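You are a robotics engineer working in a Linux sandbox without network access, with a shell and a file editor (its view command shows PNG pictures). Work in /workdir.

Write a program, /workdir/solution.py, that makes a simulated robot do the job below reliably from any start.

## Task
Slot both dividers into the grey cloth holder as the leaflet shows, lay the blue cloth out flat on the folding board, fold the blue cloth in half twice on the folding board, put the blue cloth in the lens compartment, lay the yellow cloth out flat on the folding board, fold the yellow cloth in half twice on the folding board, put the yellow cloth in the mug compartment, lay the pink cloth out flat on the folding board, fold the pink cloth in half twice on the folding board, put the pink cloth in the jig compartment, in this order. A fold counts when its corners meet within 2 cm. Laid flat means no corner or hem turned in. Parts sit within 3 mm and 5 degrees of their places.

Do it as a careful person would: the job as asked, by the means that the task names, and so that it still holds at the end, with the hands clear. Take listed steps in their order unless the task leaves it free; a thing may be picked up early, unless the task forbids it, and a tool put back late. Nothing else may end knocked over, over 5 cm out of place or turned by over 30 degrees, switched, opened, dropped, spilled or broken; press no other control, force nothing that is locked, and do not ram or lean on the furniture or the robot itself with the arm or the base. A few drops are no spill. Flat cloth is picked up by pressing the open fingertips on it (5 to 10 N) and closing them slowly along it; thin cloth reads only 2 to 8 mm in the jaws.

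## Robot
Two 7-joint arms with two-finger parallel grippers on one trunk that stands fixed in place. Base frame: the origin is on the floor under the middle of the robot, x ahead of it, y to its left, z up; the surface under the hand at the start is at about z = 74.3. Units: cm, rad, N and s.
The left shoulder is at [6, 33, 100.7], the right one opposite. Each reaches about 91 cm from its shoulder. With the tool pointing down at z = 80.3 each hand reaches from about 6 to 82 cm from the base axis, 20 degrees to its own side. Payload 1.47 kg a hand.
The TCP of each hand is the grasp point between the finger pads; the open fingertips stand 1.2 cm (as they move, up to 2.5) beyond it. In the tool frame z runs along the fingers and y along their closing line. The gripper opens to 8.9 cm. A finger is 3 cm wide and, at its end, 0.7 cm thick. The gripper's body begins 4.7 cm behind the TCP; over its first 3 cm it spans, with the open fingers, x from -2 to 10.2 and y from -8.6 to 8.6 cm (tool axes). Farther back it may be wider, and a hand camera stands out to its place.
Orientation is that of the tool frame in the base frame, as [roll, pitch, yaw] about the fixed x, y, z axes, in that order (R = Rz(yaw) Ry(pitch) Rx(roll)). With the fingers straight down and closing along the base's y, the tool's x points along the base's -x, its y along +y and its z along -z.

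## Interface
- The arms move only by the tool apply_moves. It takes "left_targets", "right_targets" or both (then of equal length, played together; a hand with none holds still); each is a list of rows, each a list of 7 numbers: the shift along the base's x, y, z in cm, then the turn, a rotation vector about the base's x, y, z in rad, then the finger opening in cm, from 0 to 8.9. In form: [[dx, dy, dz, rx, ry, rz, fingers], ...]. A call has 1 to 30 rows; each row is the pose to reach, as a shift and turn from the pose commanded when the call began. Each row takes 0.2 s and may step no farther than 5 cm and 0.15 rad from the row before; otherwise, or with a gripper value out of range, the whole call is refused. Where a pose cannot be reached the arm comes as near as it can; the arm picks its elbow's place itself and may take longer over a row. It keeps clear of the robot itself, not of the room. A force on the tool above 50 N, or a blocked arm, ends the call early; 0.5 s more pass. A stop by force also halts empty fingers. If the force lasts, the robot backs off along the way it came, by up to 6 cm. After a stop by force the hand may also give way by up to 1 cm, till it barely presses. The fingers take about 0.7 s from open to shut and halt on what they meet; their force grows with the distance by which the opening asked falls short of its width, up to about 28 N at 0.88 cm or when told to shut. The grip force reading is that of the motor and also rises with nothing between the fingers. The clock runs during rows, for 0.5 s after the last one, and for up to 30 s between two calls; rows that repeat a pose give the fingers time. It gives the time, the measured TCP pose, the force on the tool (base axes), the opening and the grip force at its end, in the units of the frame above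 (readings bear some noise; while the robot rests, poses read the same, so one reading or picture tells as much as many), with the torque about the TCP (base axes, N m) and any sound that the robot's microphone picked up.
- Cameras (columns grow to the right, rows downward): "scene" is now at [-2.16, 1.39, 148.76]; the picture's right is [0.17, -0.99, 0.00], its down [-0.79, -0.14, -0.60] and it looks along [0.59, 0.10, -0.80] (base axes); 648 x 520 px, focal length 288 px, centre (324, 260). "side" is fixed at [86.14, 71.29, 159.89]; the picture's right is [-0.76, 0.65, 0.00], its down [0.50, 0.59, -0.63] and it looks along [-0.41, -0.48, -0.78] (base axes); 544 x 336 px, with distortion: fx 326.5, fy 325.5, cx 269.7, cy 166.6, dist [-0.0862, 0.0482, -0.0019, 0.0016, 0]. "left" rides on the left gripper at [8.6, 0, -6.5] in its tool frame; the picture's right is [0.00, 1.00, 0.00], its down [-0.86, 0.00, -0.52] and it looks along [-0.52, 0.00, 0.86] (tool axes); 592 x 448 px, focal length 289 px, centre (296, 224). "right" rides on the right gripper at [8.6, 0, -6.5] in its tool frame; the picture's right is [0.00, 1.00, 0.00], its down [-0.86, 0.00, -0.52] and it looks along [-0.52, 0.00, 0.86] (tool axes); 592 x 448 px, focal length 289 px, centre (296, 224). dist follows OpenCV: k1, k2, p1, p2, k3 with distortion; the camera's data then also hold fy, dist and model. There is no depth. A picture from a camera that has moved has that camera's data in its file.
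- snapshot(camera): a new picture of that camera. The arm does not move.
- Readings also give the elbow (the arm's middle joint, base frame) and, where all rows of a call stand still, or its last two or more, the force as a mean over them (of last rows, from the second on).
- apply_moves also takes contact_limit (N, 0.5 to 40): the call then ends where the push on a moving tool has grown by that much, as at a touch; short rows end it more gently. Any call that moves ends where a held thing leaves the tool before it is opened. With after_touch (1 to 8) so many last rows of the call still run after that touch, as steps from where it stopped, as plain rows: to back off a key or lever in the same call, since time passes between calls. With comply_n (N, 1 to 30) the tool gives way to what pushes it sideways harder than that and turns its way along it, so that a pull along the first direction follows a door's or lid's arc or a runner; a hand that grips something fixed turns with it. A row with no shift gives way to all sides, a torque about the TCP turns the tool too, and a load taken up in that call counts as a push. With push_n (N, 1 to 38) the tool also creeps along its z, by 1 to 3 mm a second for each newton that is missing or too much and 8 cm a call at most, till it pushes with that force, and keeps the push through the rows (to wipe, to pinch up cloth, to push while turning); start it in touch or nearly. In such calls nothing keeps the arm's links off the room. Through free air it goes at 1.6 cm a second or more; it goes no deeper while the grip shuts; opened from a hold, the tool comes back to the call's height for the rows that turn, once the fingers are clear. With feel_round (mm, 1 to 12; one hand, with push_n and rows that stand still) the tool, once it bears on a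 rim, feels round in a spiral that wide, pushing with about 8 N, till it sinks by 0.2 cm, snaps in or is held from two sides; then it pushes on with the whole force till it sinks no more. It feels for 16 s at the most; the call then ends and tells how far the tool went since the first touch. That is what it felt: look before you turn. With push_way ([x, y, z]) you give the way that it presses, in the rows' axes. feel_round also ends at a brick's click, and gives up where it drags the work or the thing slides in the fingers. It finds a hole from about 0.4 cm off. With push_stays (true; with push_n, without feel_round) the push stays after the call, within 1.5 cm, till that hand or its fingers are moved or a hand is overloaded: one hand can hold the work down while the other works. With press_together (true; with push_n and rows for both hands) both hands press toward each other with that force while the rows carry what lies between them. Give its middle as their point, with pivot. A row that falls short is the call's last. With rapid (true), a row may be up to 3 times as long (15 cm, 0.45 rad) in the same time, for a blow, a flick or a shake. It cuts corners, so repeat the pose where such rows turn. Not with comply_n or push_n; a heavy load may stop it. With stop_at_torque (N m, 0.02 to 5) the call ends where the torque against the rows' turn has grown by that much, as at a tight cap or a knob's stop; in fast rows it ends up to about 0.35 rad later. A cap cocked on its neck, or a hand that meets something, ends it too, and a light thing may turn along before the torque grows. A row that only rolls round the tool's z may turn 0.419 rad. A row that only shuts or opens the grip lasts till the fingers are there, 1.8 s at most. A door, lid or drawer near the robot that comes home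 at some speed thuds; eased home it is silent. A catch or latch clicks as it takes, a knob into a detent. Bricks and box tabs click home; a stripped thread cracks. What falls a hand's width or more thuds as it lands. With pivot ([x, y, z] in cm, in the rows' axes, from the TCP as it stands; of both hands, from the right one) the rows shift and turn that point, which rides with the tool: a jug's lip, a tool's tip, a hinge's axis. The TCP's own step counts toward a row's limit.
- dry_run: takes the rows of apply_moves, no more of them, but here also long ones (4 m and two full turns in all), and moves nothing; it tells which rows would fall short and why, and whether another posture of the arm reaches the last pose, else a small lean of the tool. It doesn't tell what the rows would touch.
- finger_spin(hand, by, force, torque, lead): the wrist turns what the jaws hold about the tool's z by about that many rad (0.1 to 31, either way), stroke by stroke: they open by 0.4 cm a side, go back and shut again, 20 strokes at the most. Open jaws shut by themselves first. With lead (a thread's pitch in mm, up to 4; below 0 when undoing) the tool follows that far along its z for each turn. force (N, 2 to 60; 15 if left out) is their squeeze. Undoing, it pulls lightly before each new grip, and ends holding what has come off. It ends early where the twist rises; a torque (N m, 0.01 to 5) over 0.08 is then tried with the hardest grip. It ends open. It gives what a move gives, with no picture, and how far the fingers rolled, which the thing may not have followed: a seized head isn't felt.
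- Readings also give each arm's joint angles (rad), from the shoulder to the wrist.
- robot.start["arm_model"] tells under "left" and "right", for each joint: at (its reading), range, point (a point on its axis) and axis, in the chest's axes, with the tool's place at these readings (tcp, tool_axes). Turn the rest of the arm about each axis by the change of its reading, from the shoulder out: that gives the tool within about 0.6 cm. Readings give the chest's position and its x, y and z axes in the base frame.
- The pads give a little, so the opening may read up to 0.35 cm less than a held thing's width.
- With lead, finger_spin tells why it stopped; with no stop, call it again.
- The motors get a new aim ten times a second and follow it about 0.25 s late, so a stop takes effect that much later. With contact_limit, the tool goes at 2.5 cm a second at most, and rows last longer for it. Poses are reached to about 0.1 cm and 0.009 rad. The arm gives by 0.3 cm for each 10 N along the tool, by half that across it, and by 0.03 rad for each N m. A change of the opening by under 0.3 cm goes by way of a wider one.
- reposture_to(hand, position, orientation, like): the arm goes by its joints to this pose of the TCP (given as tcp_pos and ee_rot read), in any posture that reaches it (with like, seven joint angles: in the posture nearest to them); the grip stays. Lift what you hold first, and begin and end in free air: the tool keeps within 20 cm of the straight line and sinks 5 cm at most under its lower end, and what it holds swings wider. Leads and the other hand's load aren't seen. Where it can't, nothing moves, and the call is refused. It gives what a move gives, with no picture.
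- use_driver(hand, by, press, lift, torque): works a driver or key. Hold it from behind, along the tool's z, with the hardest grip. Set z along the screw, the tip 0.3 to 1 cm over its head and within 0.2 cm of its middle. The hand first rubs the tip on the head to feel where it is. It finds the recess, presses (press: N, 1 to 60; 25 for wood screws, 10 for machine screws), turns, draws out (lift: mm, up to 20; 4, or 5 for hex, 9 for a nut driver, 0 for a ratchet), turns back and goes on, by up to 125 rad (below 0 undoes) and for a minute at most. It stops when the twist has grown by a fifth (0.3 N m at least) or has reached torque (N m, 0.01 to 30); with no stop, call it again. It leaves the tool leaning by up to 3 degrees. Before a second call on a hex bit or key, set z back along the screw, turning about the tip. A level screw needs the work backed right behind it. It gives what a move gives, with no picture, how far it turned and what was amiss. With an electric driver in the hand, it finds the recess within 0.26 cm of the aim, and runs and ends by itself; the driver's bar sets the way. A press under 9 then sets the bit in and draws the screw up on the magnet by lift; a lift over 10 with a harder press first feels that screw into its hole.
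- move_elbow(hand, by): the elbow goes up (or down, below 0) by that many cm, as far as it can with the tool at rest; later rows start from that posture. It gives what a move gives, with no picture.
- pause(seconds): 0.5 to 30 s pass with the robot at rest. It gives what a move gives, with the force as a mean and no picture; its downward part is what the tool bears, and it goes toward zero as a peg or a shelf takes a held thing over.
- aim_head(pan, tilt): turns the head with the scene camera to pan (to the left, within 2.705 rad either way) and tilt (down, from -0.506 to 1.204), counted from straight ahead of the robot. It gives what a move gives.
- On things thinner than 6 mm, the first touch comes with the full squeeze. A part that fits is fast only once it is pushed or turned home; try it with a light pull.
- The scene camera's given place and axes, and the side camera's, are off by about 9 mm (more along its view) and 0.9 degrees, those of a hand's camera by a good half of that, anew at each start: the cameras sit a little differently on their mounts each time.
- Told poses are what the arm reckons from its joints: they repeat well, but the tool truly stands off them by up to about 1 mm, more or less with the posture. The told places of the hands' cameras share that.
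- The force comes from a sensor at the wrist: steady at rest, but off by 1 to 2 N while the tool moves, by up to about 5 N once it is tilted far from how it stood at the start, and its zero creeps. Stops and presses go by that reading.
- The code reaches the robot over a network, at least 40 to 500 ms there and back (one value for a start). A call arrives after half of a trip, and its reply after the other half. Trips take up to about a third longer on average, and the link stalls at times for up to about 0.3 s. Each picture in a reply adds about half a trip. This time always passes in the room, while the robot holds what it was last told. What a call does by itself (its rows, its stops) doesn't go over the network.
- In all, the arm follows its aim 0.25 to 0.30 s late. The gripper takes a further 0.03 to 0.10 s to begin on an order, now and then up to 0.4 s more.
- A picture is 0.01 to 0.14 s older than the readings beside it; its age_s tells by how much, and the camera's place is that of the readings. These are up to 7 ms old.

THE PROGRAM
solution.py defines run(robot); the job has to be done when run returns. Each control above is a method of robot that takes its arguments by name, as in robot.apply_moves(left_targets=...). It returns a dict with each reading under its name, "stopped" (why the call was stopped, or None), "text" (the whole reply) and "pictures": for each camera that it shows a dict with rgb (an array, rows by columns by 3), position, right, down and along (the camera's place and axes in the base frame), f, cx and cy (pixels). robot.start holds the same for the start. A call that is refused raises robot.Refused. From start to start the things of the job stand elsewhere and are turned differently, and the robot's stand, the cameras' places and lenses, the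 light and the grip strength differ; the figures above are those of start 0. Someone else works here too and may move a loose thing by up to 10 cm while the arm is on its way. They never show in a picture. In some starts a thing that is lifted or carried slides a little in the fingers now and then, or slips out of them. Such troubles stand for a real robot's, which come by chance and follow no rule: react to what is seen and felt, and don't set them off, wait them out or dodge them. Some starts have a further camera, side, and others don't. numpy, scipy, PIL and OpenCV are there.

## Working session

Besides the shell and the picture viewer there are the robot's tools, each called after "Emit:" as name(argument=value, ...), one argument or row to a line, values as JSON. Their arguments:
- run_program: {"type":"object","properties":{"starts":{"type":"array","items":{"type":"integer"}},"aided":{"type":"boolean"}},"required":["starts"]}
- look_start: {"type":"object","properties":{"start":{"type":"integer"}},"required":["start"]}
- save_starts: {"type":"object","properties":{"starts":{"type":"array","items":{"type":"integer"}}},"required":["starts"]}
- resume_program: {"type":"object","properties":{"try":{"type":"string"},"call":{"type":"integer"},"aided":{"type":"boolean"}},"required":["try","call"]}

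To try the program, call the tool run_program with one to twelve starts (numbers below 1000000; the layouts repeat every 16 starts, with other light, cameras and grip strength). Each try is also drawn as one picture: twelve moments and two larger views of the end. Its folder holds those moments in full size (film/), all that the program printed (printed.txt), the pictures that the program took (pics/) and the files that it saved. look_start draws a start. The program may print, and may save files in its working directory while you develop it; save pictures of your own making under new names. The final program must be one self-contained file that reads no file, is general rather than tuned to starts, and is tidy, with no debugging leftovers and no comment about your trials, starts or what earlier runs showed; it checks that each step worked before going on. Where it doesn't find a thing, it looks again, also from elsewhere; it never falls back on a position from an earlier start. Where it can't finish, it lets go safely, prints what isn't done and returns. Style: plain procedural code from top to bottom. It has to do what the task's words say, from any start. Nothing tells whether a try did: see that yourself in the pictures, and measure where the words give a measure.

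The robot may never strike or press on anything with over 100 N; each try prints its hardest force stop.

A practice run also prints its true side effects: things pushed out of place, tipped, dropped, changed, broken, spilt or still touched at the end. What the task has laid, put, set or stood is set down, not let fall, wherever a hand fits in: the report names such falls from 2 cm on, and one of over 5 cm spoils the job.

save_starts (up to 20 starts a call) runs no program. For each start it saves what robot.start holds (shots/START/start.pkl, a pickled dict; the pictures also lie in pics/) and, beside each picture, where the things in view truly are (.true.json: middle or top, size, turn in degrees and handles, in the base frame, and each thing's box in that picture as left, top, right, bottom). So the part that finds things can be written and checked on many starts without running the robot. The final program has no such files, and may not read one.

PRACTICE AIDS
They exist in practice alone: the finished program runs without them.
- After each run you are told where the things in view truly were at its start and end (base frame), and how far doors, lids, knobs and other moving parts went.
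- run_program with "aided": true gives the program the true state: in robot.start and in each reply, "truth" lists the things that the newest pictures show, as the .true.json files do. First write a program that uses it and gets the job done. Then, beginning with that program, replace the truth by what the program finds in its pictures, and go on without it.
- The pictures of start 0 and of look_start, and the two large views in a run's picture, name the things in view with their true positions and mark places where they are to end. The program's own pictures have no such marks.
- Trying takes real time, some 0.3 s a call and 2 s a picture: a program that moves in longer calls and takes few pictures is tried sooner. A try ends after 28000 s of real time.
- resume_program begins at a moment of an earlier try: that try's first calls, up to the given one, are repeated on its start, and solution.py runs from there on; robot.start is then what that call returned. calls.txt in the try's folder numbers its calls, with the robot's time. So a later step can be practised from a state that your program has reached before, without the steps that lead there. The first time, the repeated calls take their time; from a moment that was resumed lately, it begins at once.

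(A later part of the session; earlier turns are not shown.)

```bash
cd /workdir && cat src/30_survey.py src/40_dividers.py
```

```text
# ---------------------------------------------------------------- board and holder

def thin_lines(view):
    """Per pixel, how much brighter it is than a dark, grey ground close around it."""
    grey = cv2.GaussianBlur(view["rgb"].astype(np.float32).mean(axis=2), (0, 0), 0.7)
    ground = cv2.morphologyEx(grey, cv2.MORPH_OPEN, np.ones((7, 7)))
    return (grey - ground) / (ground + 10)


def find_board(view, z):
    """The folding board's frame, from its white grid, or None."""
    points = level_grid((5, -90), (100, 90), z, 4)
    lines, _ = resample(view, thin_lines(view), points)
    lines = cv2.GaussianBlur(np.minimum(lines, 0.12), (0, 0), 1.2)[::2, ::2]
    patch = level_grid((-20, -20), (20.1, 20.1), 0, 2)
    best, frame = 0.7, None
    for yaw in np.radians(np.arange(-44, 46, 2)):
        local = np.abs(into_frame(np.array([0, 0, 0, yaw]), patch.reshape(-1, 3))[:, :2])
        off = np.minimum(local, np.abs(local - GRID)).min(axis=1)
        inside = local.max(axis=1) < GRID + 1
        pattern = np.exp(-(off / 0.6) ** 2) * inside
        pattern = (pattern - pattern[inside].mean()) * inside
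        pattern = (pattern / pattern[pattern > 0].sum() / 0.04).reshape(patch.shape[:2])
        _, score, _, (i, j) = cv2.minMaxLoc(cv2.filter2D(lines, -1, pattern, borderType=cv2.BORDER_CONSTANT))
        if score > best:
            best, frame = score, np.append(points[2 * j, 2 * i], yaw)
    return frame


def board_crossings(view, frame):
    """The crossings of the board's white lines, as pairs of place on the board and pixel."""
    lines = thin_lines(view)
    across = np.arange(-0.9, 0.91, 0.03)
    along = np.concatenate([np.arange(-11.5, -1, 0.1), np.arange(1.1, 11.55, 0.1)])
    fitted = {}
    for axis, place in itertools.product((0, 1), (-GRID, 0, GRID)):
        local = np.zeros((len(along), len(across), 3))
        local[..., axis], local[..., 1 - axis] = np.meshgrid(place + across, along)
        strip, seen = resample(view, lines, from_frame(frame, local.reshape(-1, 3)).reshape(local.shape))
        strip = gaussian_filter1d(strip.reshape(-1, 7, len(across)).mean(axis=1), 2, axis=1)
        good = seen.reshape(len(strip), -1).all(axis=1) & (strip.max(axis=1) - np.median(strip, axis=1) > 0.06)
        weight = np.maximum(strip - 0.6 * strip.max(axis=1, keepdims=True), 0) + 1e-9
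        found, at = weight @ across / weight.sum(axis=1), along.reshape(-1, 7).mean(axis=1)
        for slack in (0.4, 0.15, 0.06, 0.06):
            if good.sum() < 17:
                break
            line = np.polyfit(at[good], found[good], 1)
            good &= np.abs(np.polyval(line, at) - found) < slack
        else:
            fitted[axis, place] = line + [0, place]
    pairs = []
    for x, y in itertools.product((-GRID, 0, GRID), repeat=2):
        if (0, x) in fitted and (1, y) in fitted:
            (a, b), (c, d) = fitted[0, x], fitted[1, y]
            crossing = np.append(np.linalg.solve([[1, -a], [-c, 1]], [b, d]), 0)
            pairs.append(((x, y, 0), project(view, from_frame(frame, crossing))))
    return pairs


def find_labels(view, z):
    """The middles of the coloured labels on the holder's floor that this view shows whole."""
    found = {}
    for colour in LABELS:
        for outline in patches(colourfulness(view, colour) > (0.42 if colour == "yellow" else 0.3), 60):
            if not in_picture(view, outline).all():
                continue
            hull = cv2.convexHull(on_level(view, outline, z)[:, :2].astype(np.float32))
            short, long = sorted(cv2.minAreaRect(hull)[1])
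            if abs(short - 4) < 0.9 and abs(long - 10) < 1 and cv2.contourArea(hull) > 0.85 * short * long:
                found[colour] = np.append(middle_of(hull), z)
    return found


def holder_frame(labels):
    """The holder's frame from two or three of its labels, or None if they do not fit it."""
    if len(labels) < 2:
        return None
    seen = np.array(list(labels.values()))
    own = np.array([LABELS[colour] for colour in labels])
    a, b = (own - own.mean(axis=0)) @ [1, 1j, 0], (seen - seen.mean(axis=0)) @ [1, 1j, 0]
    frame = np.array([0, 0, 0, np.angle(np.vdot(a, b))])
    frame[:3] = (seen - from_frame(frame, own)).mean(axis=0)
    return frame if np.abs(seen - from_frame(frame, own)).max() < 1.0 else None


def calibrate(job, sightings):
    """Fit both hand cameras' mounts and the frames of board and holder to all sightings."""
    def unpack(x):
        mounts = {"left": x[:6], "right": x[6:12]}
        return mounts, {"board": np.insert(x[12:15], 2, job["board"][2]), "holder": x[15:19]}

    def misfit(x):
        mounts, frames = unpack(x)
        errors = [x[:12] / np.tile([0.6, 0.6, 0.6, 0.012, 0.012, 0.012], 2) * 1.5]
        for picture, thing, pairs in sightings:
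            own, pixels = map(np.array, zip(*pairs))
            errors.append((project(mounted(picture, mounts), from_frame(frames[thing], own)) - pixels).ravel())
        return np.concatenate(errors)

    first = np.concatenate([np.zeros(12), job["board"][[0, 1, 3]], job["holder"]])
    fit = least_squares(misfit, first, loss="soft_l1", x_scale="jac")
    job["mount"], frames = unpack(fit.x)
    job.update(frames)
    return np.median(np.abs(fit.fun[12:]))


def parked(job, hand):
    """A pose that leaves the board to the other hand and in view of the head."""
    place = from_frame(job["board"], [-3, 36 * SIDE[hand], 30])
    return pose(place, place[2], azimuth(job, hand, place), opening=WIDE)


def park(job, hands=HANDS):
    ways = {h: parked(job, h) for h in hands}
    ways = {h: q for h, q in ways.items() if np.linalg.norm((q - job["pose"][h])[:3]) > 2}
    if ways:
        move(job, ways)
    for hand in hands:
        untwist(job, hand)


def head_search(job, finder):
    """What the finder makes of the head's picture, turning the head if need be, or None."""
    found = finder(look(job, "scene"))
    if found is None:
        first = job["reply"]["head pan, tilt"]
        for pan in (0.45, -0.45, 0.9, -0.9):
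            job["robot"].aim_head(pan=first[0] + pan, tilt=first[1])
            found = finder(look(job, "scene"))
            if found is not None:
                break
        job["robot"].aim_head(pan=first[0], tilt=first[1])
    return found


def hand_search(job, finder, places):
    """What the finder makes of a close look at one of these places, or None."""
    for place in places:
        hand = min(HANDS, key=lambda h: np.linalg.norm(parked(job, h)[:3] - place))
        park(job, [OTHER[hand]])
        found = finder(look_at(job, hand, place, 46))
        if found is not None:
            return found
    return None


def locate_board(job):
    """Look for the board with the head till it is seen in the same place with the hands out of the way."""
    def finder(view):
        return find_board(view, WORK_LEVEL)

    for _ in range(5):
        seen = head_search(job, finder)
        if seen is None:
            move(job, {h: changed(job["pose"][h], by=(0, 12 * SIDE[h], 0)) for h in HANDS})
        elif "board" in job and np.linalg.norm(seen - job["board"]) < 3:
            return
        else:
            job["board"] = seen
            park(job)
    raise Unfinished("the folding board is not to be seen")


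def locate_holder(job):
    def finder(view):
        return holder_frame(find_labels(view, job["board"][2]))

    job["holder"] = head_search(job, finder)
    if job["holder"] is None:
        job["holder"] = hand_search(job, finder, from_frame(job["board"], [[0, y, 0] for y in (-35, -50, 35)]))
    if job["holder"] is None:
        raise Unfinished("the cloth holder is not to be seen")


def views_round(job, hand, frame, height):
    """Looks at a place from both sides with the hand turned alike, and from above with it turned."""
    ahead = azimuth(job, hand, frame)
    for swing, aside in ((-1.3, 0), (0, -12), (0, 12), (1.3, 0)):
        target = frame[:3] + np.append(aside * heading(ahead + np.pi / 2), 0)
        yield look_at(job, hand, target, height, ahead + swing, -0.1 * heading(ahead + swing))


def front_edge(job, pictures):
    """Where the table ends in front of the board: the place along the board's x at which the brightness jumps."""
    local = level_grid((-28, -14), (-BOARD / 2 - 0.7, 14), -BOARD_THICK, 10)
    points = from_frame(job["board"], local.reshape(-1, 3)).reshape(local.shape)
    jumps = 0
    for picture in pictures:
        grey, seen = resample(mounted(picture, job["mount"]), picture["rgb"].astype(np.float32).mean(axis=2), points)
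        jumps += (np.diff(grey, axis=1) * (seen[:, 1:] & seen[:, :-1])).sum(axis=0)
    return local[0, np.abs(gaussian_filter1d(jumps, 1)).argmax(), 0] + 0.05


def survey(job):
    """Find board and holder, feel the board's height and calibrate the hand cameras on them."""
    locate_board(job)
    locate_holder(job)
    sightings = []
    job["level"] = {}
    for hand in HANDS:
        park(job, [OTHER[hand]])
        for view in views_round(job, hand, job["board"], 38):
            seen = find_board(view, job["board"][2])
            if seen is not None and np.linalg.norm(seen - job["board"]) < 7:
                job["board"] = seen
                sightings.append((view, "board", board_crossings(view, seen)))
        if not sightings:
            raise Unfinished("the folding board is not to be seen from close by")
        move(job, {hand: within_reach(job, hand, pose(job["board"], job["board"][2] + 3, job["pose"][hand][3] - 0.7))})
        touch_down(job, hand, job["board"][2] - 3, step=0.45)
        job["level"][hand] = job["pose"][hand][2]
        rise(job, [hand], job["level"][hand] + 15)
    for view in views_round(job, "right", job["holder"], 30):
        labels = find_labels(view, job["holder"][2])
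        sightings.append((view, "holder", [(LABELS[c], project(view, labels[c])) for c in labels]))
    job["board"][2] = np.mean(list(job["level"].values()))
    job["table"] = job["board"][2] - BOARD_THICK
    if calibrate(job, [s for s in sightings if s[2]]) > 2:
        raise Unfinished("the views of board and holder do not agree")
    job["front"] = front_edge(job, [picture for picture, thing, _ in sightings if thing == "board"])


# ---------------------------------------------------------------- dividers

def divider_outlines(view, colour, z, slack):
    """Outlines, as if at this height, of what has a divider's colour and about its length."""
    points = level_grid(view["eye"][:2] - (40, 95), view["eye"][:2] + 95, z, 3)
    strength = colourfulness(view, colour) / 0.3
    if colour == "orange":      # its glow tints the table and the dark rack
        strength *= 0.55 * (view["rgb"][..., 0] > 0.33 * np.median(view["rgb"]))
    strength = cv2.morphologyEx(strength, cv2.MORPH_CLOSE, np.ones((5, 5)))
    for outline in patches(resample(view, strength, points)[0] > 1, 100):
        rough = points[outline[:, 1], outline[:, 0], :2]
        short, long = sorted(cv2.minAreaRect(rough.astype(np.float32))[1])
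        if short < 12 and abs(long - DIVIDER_LENGTH) < slack:
            fine = level_grid(rough.min(axis=0) - 1, rough.max(axis=0) + 1, z, 20)
            outline = patches(resample(view, strength, fine)[0] > 1, 0)[0]
            yield fine[outline[:, 1], outline[:, 0], :2]


def find_divider(view, colour, z, slack):
    """The middle and yaw of a divider's top edge, if it is seen whole near this height, or None."""
    for outline in divider_outlines(view, colour, z, slack + 3):
        edge = outline - view["eye"][:2]
        along = np.linalg.svd(edge - edge.mean(axis=0), full_matrices=False)[2][0]
        away = np.array([-along[1], along[0]])
        away *= np.sign(edge.mean(axis=0) @ away)
        u, v = edge @ along, edge @ away
        far = (v > v.mean()) & (np.abs(u - u.mean()) < 13)
        for limit in (0.4, 0.2, 0.1):
            line = np.polyfit(u[far], v[far], 1)
            off = np.abs(np.polyval(line, u) - v)
            far = (v > v.mean()) & (off < max(limit * slack, np.percentile(off, 5)))
        ends = u[off < 0.4 * slack]
        if far.sum() < 400 or abs(np.ptp(ends) - DIVIDER_LENGTH) > slack:
            continue
        mid = (ends.min() + ends.max()) / 2
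        middle = view["eye"][:2] + mid * along + (np.polyval(line, mid) - DIVIDER_THICK / 2) * away
        return np.array([*middle, z, bearing(along + line[0] * away)])
    return None


def divider_view(job, frame, slant=0.17):
    """A close look at a divider, from a little before its face."""
    facing = wrapped(frame[3] + np.pi / 2, azimuth(job, "right", frame), np.pi)
    return look_at(job, "right", frame[:3] - np.append(5 * heading(facing), 0), 30, facing, slant * heading(facing))


def edge_grip(top, yaw, offset, lean, pitch=0.0):
    """The pose that holds an upright divider by its top edge, some way back from its middle."""
    along = np.append(heading(yaw), 0)
    axes = Rotation.from_rotvec(pitch * along).as_matrix() @ tool_axes(pose(top, 0, yaw, lean * along))
    return pose_of(top[:3] - offset * along - [0, 0, 2.6 - lean], axes, yaw, 0)


def plan_divider(job, frame, seat):
    """Hand, grip and seated pose for a divider, with the hand as upright as its reach allows."""
    def comfortable(hand, q):
        return 21 < stretch(job, hand, q) < ARM_LENGTH - 1.2 and abs(q[3] - azimuth(job, hand, q)) < 2.5

    def yaws(hand, place):
        ahead = azimuth(job, hand, place)
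        return sorted((wrapped(place[3] + flip, ahead) for flip in (0, np.pi)), key=lambda yaw: abs(yaw - ahead))

    holds = itertools.product(HANDS, (3.5, 5, 6.5, 8, 9.5), np.arange(0, 0.61, 0.1), np.arange(-8, 9) * 0.03)
    for hand, offset, lean, pitch in sorted(holds, key=lambda h: 3 * SIDE[h[0]] + h[1] / 6 + 2 * h[2] + 90 * h[3] ** 2):
        pairs = itertools.product(yaws(hand, frame), yaws(hand, seat))
        for yaw, seat_yaw in sorted(pairs, key=lambda pair: round(abs(pair[0] - pair[1]) / 1.5)):
            grip, seated = edge_grip(frame, yaw, offset, lean, pitch), edge_grip(seat, seat_yaw, offset, lean)
            if comfortable(hand, grip) and comfortable(hand, dipped(seated, seat, DIP, 0)):
                return hand, grip, seated
    raise Unfinished("it stands out of reach")


def holds_divider(job, hand):
    return abs(job["reply"][hand + "_opening"] - DIVIDER_THICK) < 0.25


def dipped(q, seat, tilt, depth):
    """A seated pose, raised and tipped so that the divider's near end is this deep under the rim."""
    along = np.append(heading(q[3]), 0)
    corner = seat[:3] - DIVIDER_LENGTH / 2 * along - [0, 0, DIVIDER_HEIGHT]
    return changed(swung(q, corner, tilt * np.cross(along, UP)), by=(0, 0, DIVIDER_HEIGHT - depth))


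def fetch_divider(job, hand, grip, seated, seat):
    """Pick the divider up and bring it over its slots. True if it is still held there."""
    park(job, [OTHER[hand]])
    ready = changed(grip, opening=2.4)
    move(job, {hand: [changed(ready, by=(*-4 * heading(azimuth(job, hand, grip)), 11)), changed(ready, by=(0, 0, 4))]})
    if not move(job, {hand: ready}, step=1, contact_limit=6):
        return False
    set_fingers(job, [hand], 0, 3)
    if not holds_divider(job, hand):
        return False
    move(job, {hand: changed(grip, by=(0, 0, 2.5))}, step=0.8)
    along = heading(seated[3])
    offset, lean = (seat - seated[:4])[:2] @ along, seated[4:6] @ along
    over = [edge_grip(seat + [0, 0, 6.5, 0], yaw, offset, lean) for yaw in np.linspace(grip[3], seated[3], 6)]
    move(job, {hand: [changed(grip, z=over[0][2]), *over]}, step=3.5)
    return holds_divider(job, hand)


def pitching_torque(job, hand):
    """The torque on the hand that would turn a held divider in its own plane."""
    return np.array(job["reply"][hand + "_ft_torque"]) @ tool_axes(job["pose"][hand])[:, 1]


def insert_divider(job, hand, seated, seat):
    """Dip the near end into its slot, keep it against the wall and lower the far end into the other."""
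    back = -np.append(heading(seated[3]), 0)
    first = changed(dipped(seated, seat, DIP, 1.1), by=-0.3 * back)
    move(job, {hand: changed(first, by=(0, 0, 2.2))}, step=0.7, hold=2)
    free = pitching_torque(job, hand)
    move(job, {hand: first}, step=0.5, hold=2)
    if abs(pitching_torque(job, hand) - free) > 0.24:
        return False
    if move(job, {hand: changed(first, by=1.2 * back)}, step=0.06, contact_limit=3):
        return False
    shift = (job["pose"][hand] - first)[:3] @ back - 0.3
    level = changed(dipped(seated, seat, 0, 1.3), by=(shift + 0.12) * back)
    move(job, {hand: level}, step=0.2, turn=0.012, push_n=3, push_way=back.tolist())
    level = changed(job["pose"][hand], by=-0.06 * back)
    move(job, {hand: changed(level, z=seated[2] - 0.3)}, step=0.3, comply_n=1.5, contact_limit=12)
    return holds_divider(job, hand) and job["pose"][hand][2] < seated[2] + 0.9


def let_divider_go(job, hand):
    """Open the fingers a little and draw the hand back along them."""
    set_fingers(job, [hand], np.clip(job["reply"][hand + "_opening"] + 1.2, 2.4, WIDE), 3)
    q = job["pose"][hand]
    move(job, {hand: changed(q, by=-4.5 * tool_axes(q)[:, 2])}, step=1.5)
    rise(job, [hand], job["board"][2] + 13)


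def set_on_board(job, hand, middle, yaw, aside, goal_yaw):
    """Carry the divider that is held with this middle and yaw to a place on the board, and set it down."""
    rise(job, [hand], job["board"][2] + 10, step=1)
    place = from_frame(job["board"], [0, aside, 0])
    over = changed(commanded(job, hand), by=place[:2] - middle[:2])
    turn = wrapped(job["board"][3] + goal_yaw - yaw, azimuth(job, hand, place) - over[3], np.pi)
    way = [swung(over, place, angle * UP) for angle in np.linspace(0, turn, 6)]
    move(job, {hand: [*(within_reach(job, hand, q) for q in way), changed(way[-1], z=place[2] + 5.5)]}, step=3.5)
    touch_down(job, hand, place[2] - 1, force=9)


def pressed_home(job, seat):
    """Press on both ends of a divider. True if they are both level with the holder's rim."""
    yaw = wrapped(seat[3] + np.pi / 2, azimuth(job, "right", seat), np.pi)
    rise(job, ["right"], seat[2] + 6)
    for end in (-13, 13):
        over = within_reach(job, "right", pose(seat[:2] + end * heading(seat[3]), seat[2] + 6, yaw))
        move(job, {"right": [over, changed(over, z=seat[2] + 1.2)]})
        top = touch_down(job, "right", seat[2] - 0.7, force=8)
        rise(job, ["right"], seat[2] + 6)
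        if top is None or top > seat[2] + 0.38:
            return False
    return True


def sits_in_slots(job, colour, seat):
    frame = find_divider(divider_view(job, seat), colour, seat[2], 1.5)
    if frame is None:
        return False
    askew = abs(wrapped(frame[3] - seat[3], 0, np.pi)) * DIVIDER_LENGTH / 2
    return abs(into_frame(seat, frame[:3])[1]) + askew < 0.55 and pressed_home(job, frame)


def sight_divider(job, colour):
    """Roughly where a divider is, or None."""
    def finder(view):
        return find_divider(view, colour, job["board"][2] + DIVIDER_HEIGHT, 5)

    park(job)
    frame = head_search(job, finder)
    if frame is None:
        places = from_frame(job["board"], [[16, 0, 0], [16, -20, 0], [16, 20, 0]])
        frame = hand_search(job, finder, [job["holder"][:3], *places])
    return frame


def locate_divider(job, colour):
    """Where a divider stands, from a close look, or None."""
    frame = sight_divider(job, colour)
    for _ in range(3):
        if frame is None:
            break
        view = divider_view(job, frame)
        close = find_divider(view, colour, frame[2], 1.5)
        if close is not None and np.linalg.norm((close - frame)[:2]) < 5:
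            return close
        frame = find_divider(view, colour, frame[2], 5)
    return None


def divider_pose(job, colour, frame):
    """A divider's middle and the directions of its length and its top edge, however it lies near a frame; or None."""
    box = np.array(list(itertools.product((-0.5, 0.5), repeat=3))) * (DIVIDER_LENGTH, DIVIDER_HEIGHT, DIVIDER_THICK)
    ways = heading(frame[3] + bearing(heading(np.arange(24) * np.pi / 12) * [[1], [4]]))
    views = [divider_view(job, frame, slant) for slant in (0.25, -0.05, -0.35)]
    sights = [(view, outline) for view in views for outline in divider_outlines(view, colour, frame[2], 8)]
    if len(sights) < 2:
        return None

    def misfit(x):
        corners = x[:3] + Rotation.from_euler("xyz", x[3:]).apply(box)
        hidden = np.concatenate([(on_level(view, project(view, corners), frame[2])[:, :2] @ ways).max(axis=0)
                                 - (outline @ ways).max(axis=0) for view, outline in sights])
        return np.where(hidden > 0, 0.4 * np.tanh(hidden / 0.4), hidden)

    fits = [least_squares(misfit, [*frame[:2], frame[2] - 2, roll, 0, frame[3]], loss="soft_l1", f_scale=0.2)
            for roll in (-0.8, 0, 0.8, 1.6)]
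    best = min(fits, key=lambda fit: fit.cost).x
    middle, (along, up, _) = best[:3], Rotation.from_euler("xyz", best[3:]).as_matrix().T
    patch = level_grid((-1, 0.7), (1, 1.7), 0, 10)[..., :2] @ [along, up]
    solid = [sum(resample(view, colourfulness(view, colour), middle + side * patch)[0].mean(axis=0).min() for view in views)
             for side in (NOTCH[colour], -NOTCH[colour])]
    return middle, along, up if solid[0] < solid[1] else -up


def grip_across(job, hand, grip):
    """Lower the open fingers on both sides of a divider, to the grip or the ground, and shut them. True if they hold it."""
    park(job, [OTHER[hand]])
    if move(job, {hand: [within_reach(job, hand, changed(grip, by=(0, 0, 14))), changed(grip, by=(0, 0, 6))]}):
        touch_down(job, hand, grip[2], step=0.4)
        set_fingers(job, [hand], 0, 8)
    return job["opening"][hand] == 0 and job["reply"][hand + "_opening"] > 0.15


def between_hands(job):
    """The place across the board that both hands reach well."""
    return np.clip(midline(job), -10, 10)


def retrieve_divider(job, middle, along, up):
    """Bring a fallen divider on to the board; or, if the fingers have no room beside it, slide it away from the walls."""
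    yaw, across = bearing(along), unit(np.cross(UP, along))
    width, height = DIVIDER_THICK + DIVIDER_HEIGHT * np.abs([up @ across, up[2]])

    def room(point):
        gaps = [wall_gap(job, point + s * (width / 2 + 1.2) * across) for s in np.linspace(-1, 1, 9)]
        return min(*gaps, 2.0) if point[2] < job["board"][2] + DIVIDER_HEIGHT else 2.0

    def effort(hand, offset):
        point = middle + offset * along
        return max(np.linalg.norm((point - job["shoulder"][hand])[:2]), 66) + abs(offset) / 6 + SIDE[hand] - 9 * room(point)

    hand, offset = min(itertools.product(HANDS, (0, 4, -4, 7, -7)), key=lambda hold: effort(*hold))
    point, level = middle + offset * along, np.cross(along, np.append(heading(yaw), 0))
    if room(point) < 1.9:
        shift = max((-3.5 * across, 3.5 * across), key=lambda s: wall_gap(job, point + s))
        press = pose(point, point[2] + height / 2, wrapped(yaw + np.pi / 2, azimuth(job, hand, point), np.pi), opening=4)
        slide(job, {hand: [press, changed(press, by=shift)]})
        return
    grip = pose(point, point[2] - min(height / 2 + 1.1, 2.6 - height / 2), wrapped(yaw, azimuth(job, hand, point), np.pi),
                opening=max(width + 0.8, 2.4))
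    if grip_across(job, hand, reaching(job, hand, swung(grip, point, -level))):
        move(job, {hand: within_reach(job, hand, changed(swung(job["pose"][hand], point, level), by=(0, 0, 5)))}, step=1)
        set_on_board(job, hand, middle, yaw, between_hands(job), 0)
    let_divider_go(job, hand)


def stand_up(job, middle, along, up):
    """One hand lifts the flat divider and tips it halfway up; the other takes its top edge and stands it on the board."""
    yaw = wrapped(bearing(along), job["board"][3], np.pi)
    ahead = np.append(heading(yaw), 0)
    taker = "left" if np.cross(ahead, up)[2] > 0 else "right"
    hand, halfway = OTHER[taker], SIDE[taker] * np.pi / 4 * ahead
    if grip_across(job, hand, pose(middle + 3.5 * ahead, job["board"][2] - 1, yaw, opening=DIVIDER_HEIGHT + 1.2)):
        held = changed(job["pose"][hand], by=(0, 0, 7))
        middle = np.append(held[:2] - 3.5 * ahead[:2], job["board"][2] + 7 + DIVIDER_THICK)
        upright = edge_grip(middle + DIVIDER_HEIGHT / 2 * UP, yaw, 3.5, 0.2)
        way = [swung(changed(upright, by=(0, 0, z), opening=2.4), middle, -halfway) for z in (12, 4, 0)]
        if (move(job, {hand: [held, swung(held, middle, halfway)]}, step=1.5) and move(job, {taker: way[:2]})
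                and move(job, {taker: way[2]}, step=1, contact_limit=6)):
            set_fingers(job, [taker], 0, 3)
            snap(job, ["scene", taker], "handover")  #D
        if holds_divider(job, taker):
            hand, held = taker, upright
        let_divider_go(job, OTHER[hand])
        park(job, [OTHER[hand]])
        move(job, {hand: held})
        set_on_board(job, hand, middle, yaw, 0, np.pi / 2)
    let_divider_go(job, hand)


def right_divider(job, colour):
    """If a divider has fallen, stand it up again."""
    for _ in range(6):
        frame = sight_divider(job, colour)
        found = None if frame is None else divider_pose(job, colour, frame)
        if found is None:
            continue
        middle, along, up = found
        log("@pose", rnd(middle), rnd(along), rnd(up)); show(colour + " divider")  #D
        ends = middle + np.outer((-1, 1), DIVIDER_LENGTH / 2 * along)
        height = ends[:, 2].max() - job["board"][2]
        if abs(up[2]) > 0.97 and height < DIVIDER_HEIGHT / 2 + 0.9:
            return
        if height < 0.9 and np.all(np.abs(on_board(job, ends) - (0, between_hands(job))) < (DIVIDER_LENGTH / 2 + 3, 3)):
            stand_up(job, middle, along, up)
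        else:
            retrieve_divider(job, middle, along, up)


def slot_divider(job, colour):
    home = job["holder"] + [0, 0, 0, SLOTS[colour]]
    home[2] = job["level"]["right"] + HOLDER_FLOOR + DIVIDER_HEIGHT
    for aside, askew in ((0, 0), (0, 0), (0, 0), (0, 1), (0, -1), (1, 0), (-1, 0), (0, 0), (0, 0)):
        frame = locate_divider(job, colour)
        if frame is not None:
            seat = home + [*0.25 * aside * heading(home[3] + np.pi / 2), 0, 0.015 * askew]
            hand, grip, seated = plan_divider(job, frame, seat)
            inserted = fetch_divider(job, hand, grip, seated, seat) and insert_divider(job, hand, seated, seat)
            if not inserted and holds_divider(job, hand):
                set_on_board(job, hand, seat, seat[3], 0, np.pi / 2)
            let_divider_go(job, hand)
            park(job, ["left"])
            if inserted and sits_in_slots(job, colour, seat):
                job["slotted"] += 1
                return
        right_divider(job, colour)
    raise Unfinished("it would not go into its slots")
```

```bash
cd /workdir && cat src/45_outline.py src/99_run.py
```

```text
# ---------------------------------------------------------------- the shape of a cloth

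def cross(a, b):
    return a[..., 0] * b[..., 1] - a[..., 1] * b[..., 0]


def area_of(outline):
    return cross(outline, np.roll(outline, -1, axis=0)).sum() / 2


def depth_in(outline, point):
    """How far a point lies inside an outline; below zero outside."""
    return cv2.pointPolygonTest(outline.astype(np.float32), (float(point[0]), float(point[1])), True)


def blurred_within(image, part, blur):
    """The image, blurred with no regard to what lies outside a part of it."""
    return cv2.GaussianBlur(image * part, (0, 0), blur) / (cv2.GaussianBlur(part, (0, 0), blur) + 1e-4)


def cloth_share(view, colour):
    """Per pixel, the part of it that is covered by something of the cloth's colour."""
    sure = colourfulness(view, colour) > (0.45 if colour == "yellow" else 0.25)
    sure = cv2.morphologyEx(sure.astype(np.uint8), cv2.MORPH_OPEN, np.ones((3, 3)))
    tint = cv2.GaussianBlur(view["rgb"].astype(np.float32), (0, 0), 0.6) @ np.float32(TINTS[colour])
    inner, outer = cv2.erode(sure, np.ones((5, 5))), 1 - cv2.dilate(sure, np.ones((7, 7)))
    high, low = (blurred_within(tint, np.float32(part), 2.5) for part in (inner, outer))
    share = np.clip((tint - low) / np.maximum(high - low, 12), 0, 1)
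    return np.where(inner | outer, inner, share).astype(np.float32)


def evenly_spaced(outline):
    """The outline, smoothed, running anticlockwise, with a point every millimetre."""
    outline = gaussian_filter1d(outline[::int(np.sign(area_of(outline)))], 1.5, axis=0, mode="wrap")
    closed = np.vstack([outline, outline[:1]])
    run = np.append(0, np.cumsum(np.linalg.norm(np.diff(closed, axis=0), axis=1)))
    return np.transpose([np.interp(np.arange(0, run[-1], 0.1), run, c) for c in closed.T])


def cloth_outline(view, colour, z):
    """The outline of the cloth as if it lay at this height, or None. Labels and table legs are too slim for it."""
    share = cloth_share(view, colour)
    points = level_grid((5, -110), (110, 100), z, 2)
    covered = (resample(view, share, points)[0] > 0.5).astype(np.uint8)
    depth = cv2.distanceTransform(covered, cv2.DIST_L2, 5) / 2
    if depth.max() < 3.3:
        return None
    parts = cv2.connectedComponents(covered)[1]
    rough = points[(parts == parts.flat[depth.argmax()]) & (depth > 2.2), :2]
    fine = level_grid(rough.min(axis=0) - 8, rough.max(axis=0) + 8, z, 10)
    outline = patches(resample(view, share, fine)[0] > 0.5, 0)[0]
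    return evenly_spaced(fine[outline[:, 1], outline[:, 0], :2])


def fitted_line(points):
    """A point on the best line through these points, its direction along them, and their scatter."""
    middle = points.mean(axis=0)
    way = np.linalg.svd(points - middle, full_matrices=False)[2][0]
    way *= np.sign((points[-1] - points[0]) @ way)
    return middle, way, np.std(cross(points - middle, way))


def stretch_of(outline, first, last):
    return outline.take(range(first, last if last > first else last + len(outline)), axis=0, mode="wrap")


def corners_of(outline):
    """The outline's corners in turn. Their flaw is 0 if sharp and square, and about 1 if doubtful."""
    before, after = outline - np.roll(outline, 25, axis=0), np.roll(outline, -25, axis=0) - outline
    bend = gaussian_filter1d(np.arctan2(cross(before, after), (before * after).sum(axis=1)), 2, mode="wrap")
    found = []
    for i in np.flatnonzero((bend > 0.5) & (bend == maximum_filter1d(bend, 51, mode="wrap"))):
        a, into, rough_a = fitted_line(stretch_of(outline, i - 55, i - 10))
        b, out, rough_b = fitted_line(stretch_of(outline, i + 10, i + 55))
        place = a + into * cross(b - a, out) / max(cross(into, out), 0.3)
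        blunt = np.linalg.norm(stretch_of(outline, i - 15, i + 15) - place, axis=1).min()
        askew = np.arctan2(cross(into, out), into @ out) - np.pi / 2
        flaw = np.linalg.norm([askew / 0.6, blunt / 1.2, rough_a / 0.35, rough_b / 0.35])
        found.append({"index": i, "place": place if blunt < 0.7 else outline[i], "flaw": min(flaw, 1.5)})
    return found


def edges_of(outline):
    """The long stretches between two corners, with a flaw that is low for a whole edge of the cloth."""
    found = []
    for first, last in itertools.permutations(corners_of(outline), 2):
        chord = last["place"] - first["place"]
        between = stretch_of(outline, first["index"], last["index"])
        bulge = np.abs(cross(between - first["place"], unit(chord))).max()
        spare = np.linalg.norm(chord) - CLOTH
        misfit = spare / 1.5 if spare > 0 else min(-spare / 5, 0.7 - spare / 15)
        if HANDS_APART + 3 < np.linalg.norm(chord) and bulge < 6:
            found.append({"ends": (first["place"], last["place"]), "span": np.linalg.norm(chord),
                          "flaw": np.linalg.norm([first["flaw"], last["flaw"], bulge / 3, misfit])})
    return found


def quadrangle(outline):
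    """The four-sided figure that fits an outline: its corners, anticlockwise."""
    box = cv2.boxPoints(cv2.minAreaRect(outline.astype(np.float32)))
    ends = sorted(np.linalg.norm(outline - corner, axis=1).argmin() for corner in box)
    sides = [stretch_of(outline, first, last) for first, last in zip(ends, np.roll(ends, -1))]
    found = []
    for before, after in zip(sides[-1:] + sides[:-1], sides):
        (a, into, _), (b, out, _) = fitted_line(before[-70:][:62]), fitted_line(after[:70][-62:])
        found.append(a + into * cross(b - a, out) / max(cross(into, out), 0.3))
    return np.array(found)


def edge_towards(figure, direction):
    """The figure's corners, beginning with the two of the side that faces a direction."""
    middles = (figure + np.roll(figure, -1, axis=0)) / 2 - figure.mean(axis=0)
    return np.roll(figure, -np.argmax([unit(middle) @ heading(direction) for middle in middles]), axis=0)


def side_lengths(figure):
    return np.linalg.norm(np.roll(figure, -1, axis=0) - figure, axis=1)


def fills(outline, sides, slack):
    """True if the outline is that of a rectangle with these two sides, or one that is shorter by up to the slack."""
    figure = quadrangle(outline)
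    missing = max(-depth_in(outline, corner) for corner in figure)
    spare = np.sort(side_lengths(figure)) - np.repeat(sorted(sides), 2)
    return (area_of(outline) > np.prod(np.subtract(sides, 0.58 * slack)) and missing < slack / 2
            and -slack < spare.min() and spare.max() < slack / 2)


def lies_flat(outline, leeway=0.0):
    """True if the outline is that of the whole cloth, with no corner or hem turned in."""
    box = cv2.boxPoints(cv2.minAreaRect(outline.astype(np.float32)))
    diagonals = [unit(corner - box.mean(axis=0)) for corner in box]
    tips = np.array([outline[(outline @ way).argmax()] for way in diagonals])
    blunt = max(np.ptp(cross(outline[(tip - outline) @ way < 1], way)) for tip, way in zip(tips, diagonals))
    return (area_of(outline) > (0.915 - 0.025 * leeway) * CLOTH ** 2 and blunt < 3.4 + 0.6 * leeway
            and side_lengths(tips).min() > CLOTH - 2.3 - 0.6 * leeway)


def layer_corners(view, colour, place, outward):
    """The corners that show of a folded cloth's layers, near a place where they point in a direction.

    Those that stick out are tips of the outline. That of the top layer is where two edges meet that shade what is below."""
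    points = level_grid(place[:2] - 8, place[:2] + 8, place[2], 15)
    covered = cv2.fillPoly(np.zeros(points.shape[:2], np.float32),
                           patches(resample(view, cloth_share(view, colour), points)[0] > 0.5, 0)[:1], 1)
    inner = cv2.erode(covered, np.ones((3, 3)))
    light = resample(view, np.log(view["rgb"].astype(np.float32).max(axis=2) + 5), points)[0]
    fine, coarse, rim = (np.dstack(np.gradient(image)[::-1]) for image in (
        blurred_within(light, inner, 1.2), blurred_within(light, inner, 3.5), cv2.GaussianBlur(covered, (0, 0), 1.2)))
    grain = np.median(np.append(np.abs(fine - coarse)[inner > 0], 0))
    sharp = np.clip(1 - 1.25 * np.linalg.norm(coarse, axis=2) / (np.linalg.norm(fine, axis=2) + 1e-6), 0, 1)
    edges = np.float32(fine * (sharp * inner)[..., None] / max(0.005, 3 * grain) + 6 * rim)
    arms = np.zeros((2, *light.shape))
    for (arm, side), askew in itertools.product(zip(arms, (1, -1)), np.linspace(-0.4, 0.4, 13)):
        facing, line = outward + side * np.pi / 4 + askew, np.zeros((101, 101), np.float32)
        cv2.line(line, (50, 50), np.int32(50.5 + 49 * heading(facing + side * np.pi / 2)), 1)
        np.maximum(arm, cv2.filter2D(np.clip(-edges @ heading(facing), 0, 1), -1, line / line.sum()), out=arm)
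    disc = cv2.getStructuringElement(cv2.MORPH_ELLIPSE, (15, 15))
    near = np.linalg.norm(points - place, axis=2) < 4.5

    def peaks(image, least):
        return points[near & (image > least) & (image == cv2.dilate(image, np.ones((7, 7)))), :2]

    squares = sorted(peaks(cv2.GaussianBlur(arms.min(axis=0), (0, 0), 1.2), 0.65), key=lambda p: p @ heading(outward))
    return [*squares[:1], *peaks(covered * cv2.filter2D(1 - covered, -1, disc / disc.sum()), 0.6)]


def gap_between(corners):
    """How far the farthest two of these corners lie apart."""
    return max((np.linalg.norm(a - b) for a in corners for b in corners), default=CLOTH)


# ---------------------------------------------------------------- the job

def put_away(job, colour):
    """Lay a cloth out, fold it twice and stow it. After a step that did not come out well, begin it anew."""
    for attempt in range(8):
        DBG["round"] = attempt; variants(job, colour, attempt); stage("L", colour)  #D
        outline = lay_out(job, colour, attempt > 0)
        stage("F1", colour)  #D
        side = fold_once(job, colour, outline, attempt)
        stage("F2", colour)  #D
        outline = None if side is None else fold_again(job, colour, side, attempt)
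        stage("S", colour)  #D
        if outline is not None and stow(job, colour, outline, side, attempt):
            return
    raise Unfinished("its folds would not come out well")


def let_all_go(job):
    """Set down whatever a hand still holds, open the fingers and take the hands up."""
    for hand in HANDS:
        if job["opening"][hand] == 0 and job["reply"][hand + "_opening"] > 0.02:
            touch_down(job, hand, WORK_LEVEL + 1.5, step=0.5)
        set_fingers(job, [hand], min(job["reply"][hand + "_opening"] + 2, WIDE), 3)
        rise(job, [hand], WORK_LEVEL + 20, step=2)


def run(robot):
    job = connect(robot)
    steps = [(f"slot the {colour} divider", slot_divider, colour) for colour in SLOTS]
    steps += [(f"lay out, fold and stow the {colour} cloth", put_away, colour) for colour in LABELS]
    try:
        survey(job)
        while steps:
            _, step, colour = steps[0]
            step(job, colour)
            steps.pop(0)
        park(job)
    except (Unfinished, robot.Refused) as trouble:
        log("@FAIL", trouble)  #D
        let_all_go(job)
        print(f"Stopped, as {trouble}. Not done: " + "; ".join(text for text, _, _ in steps))
```

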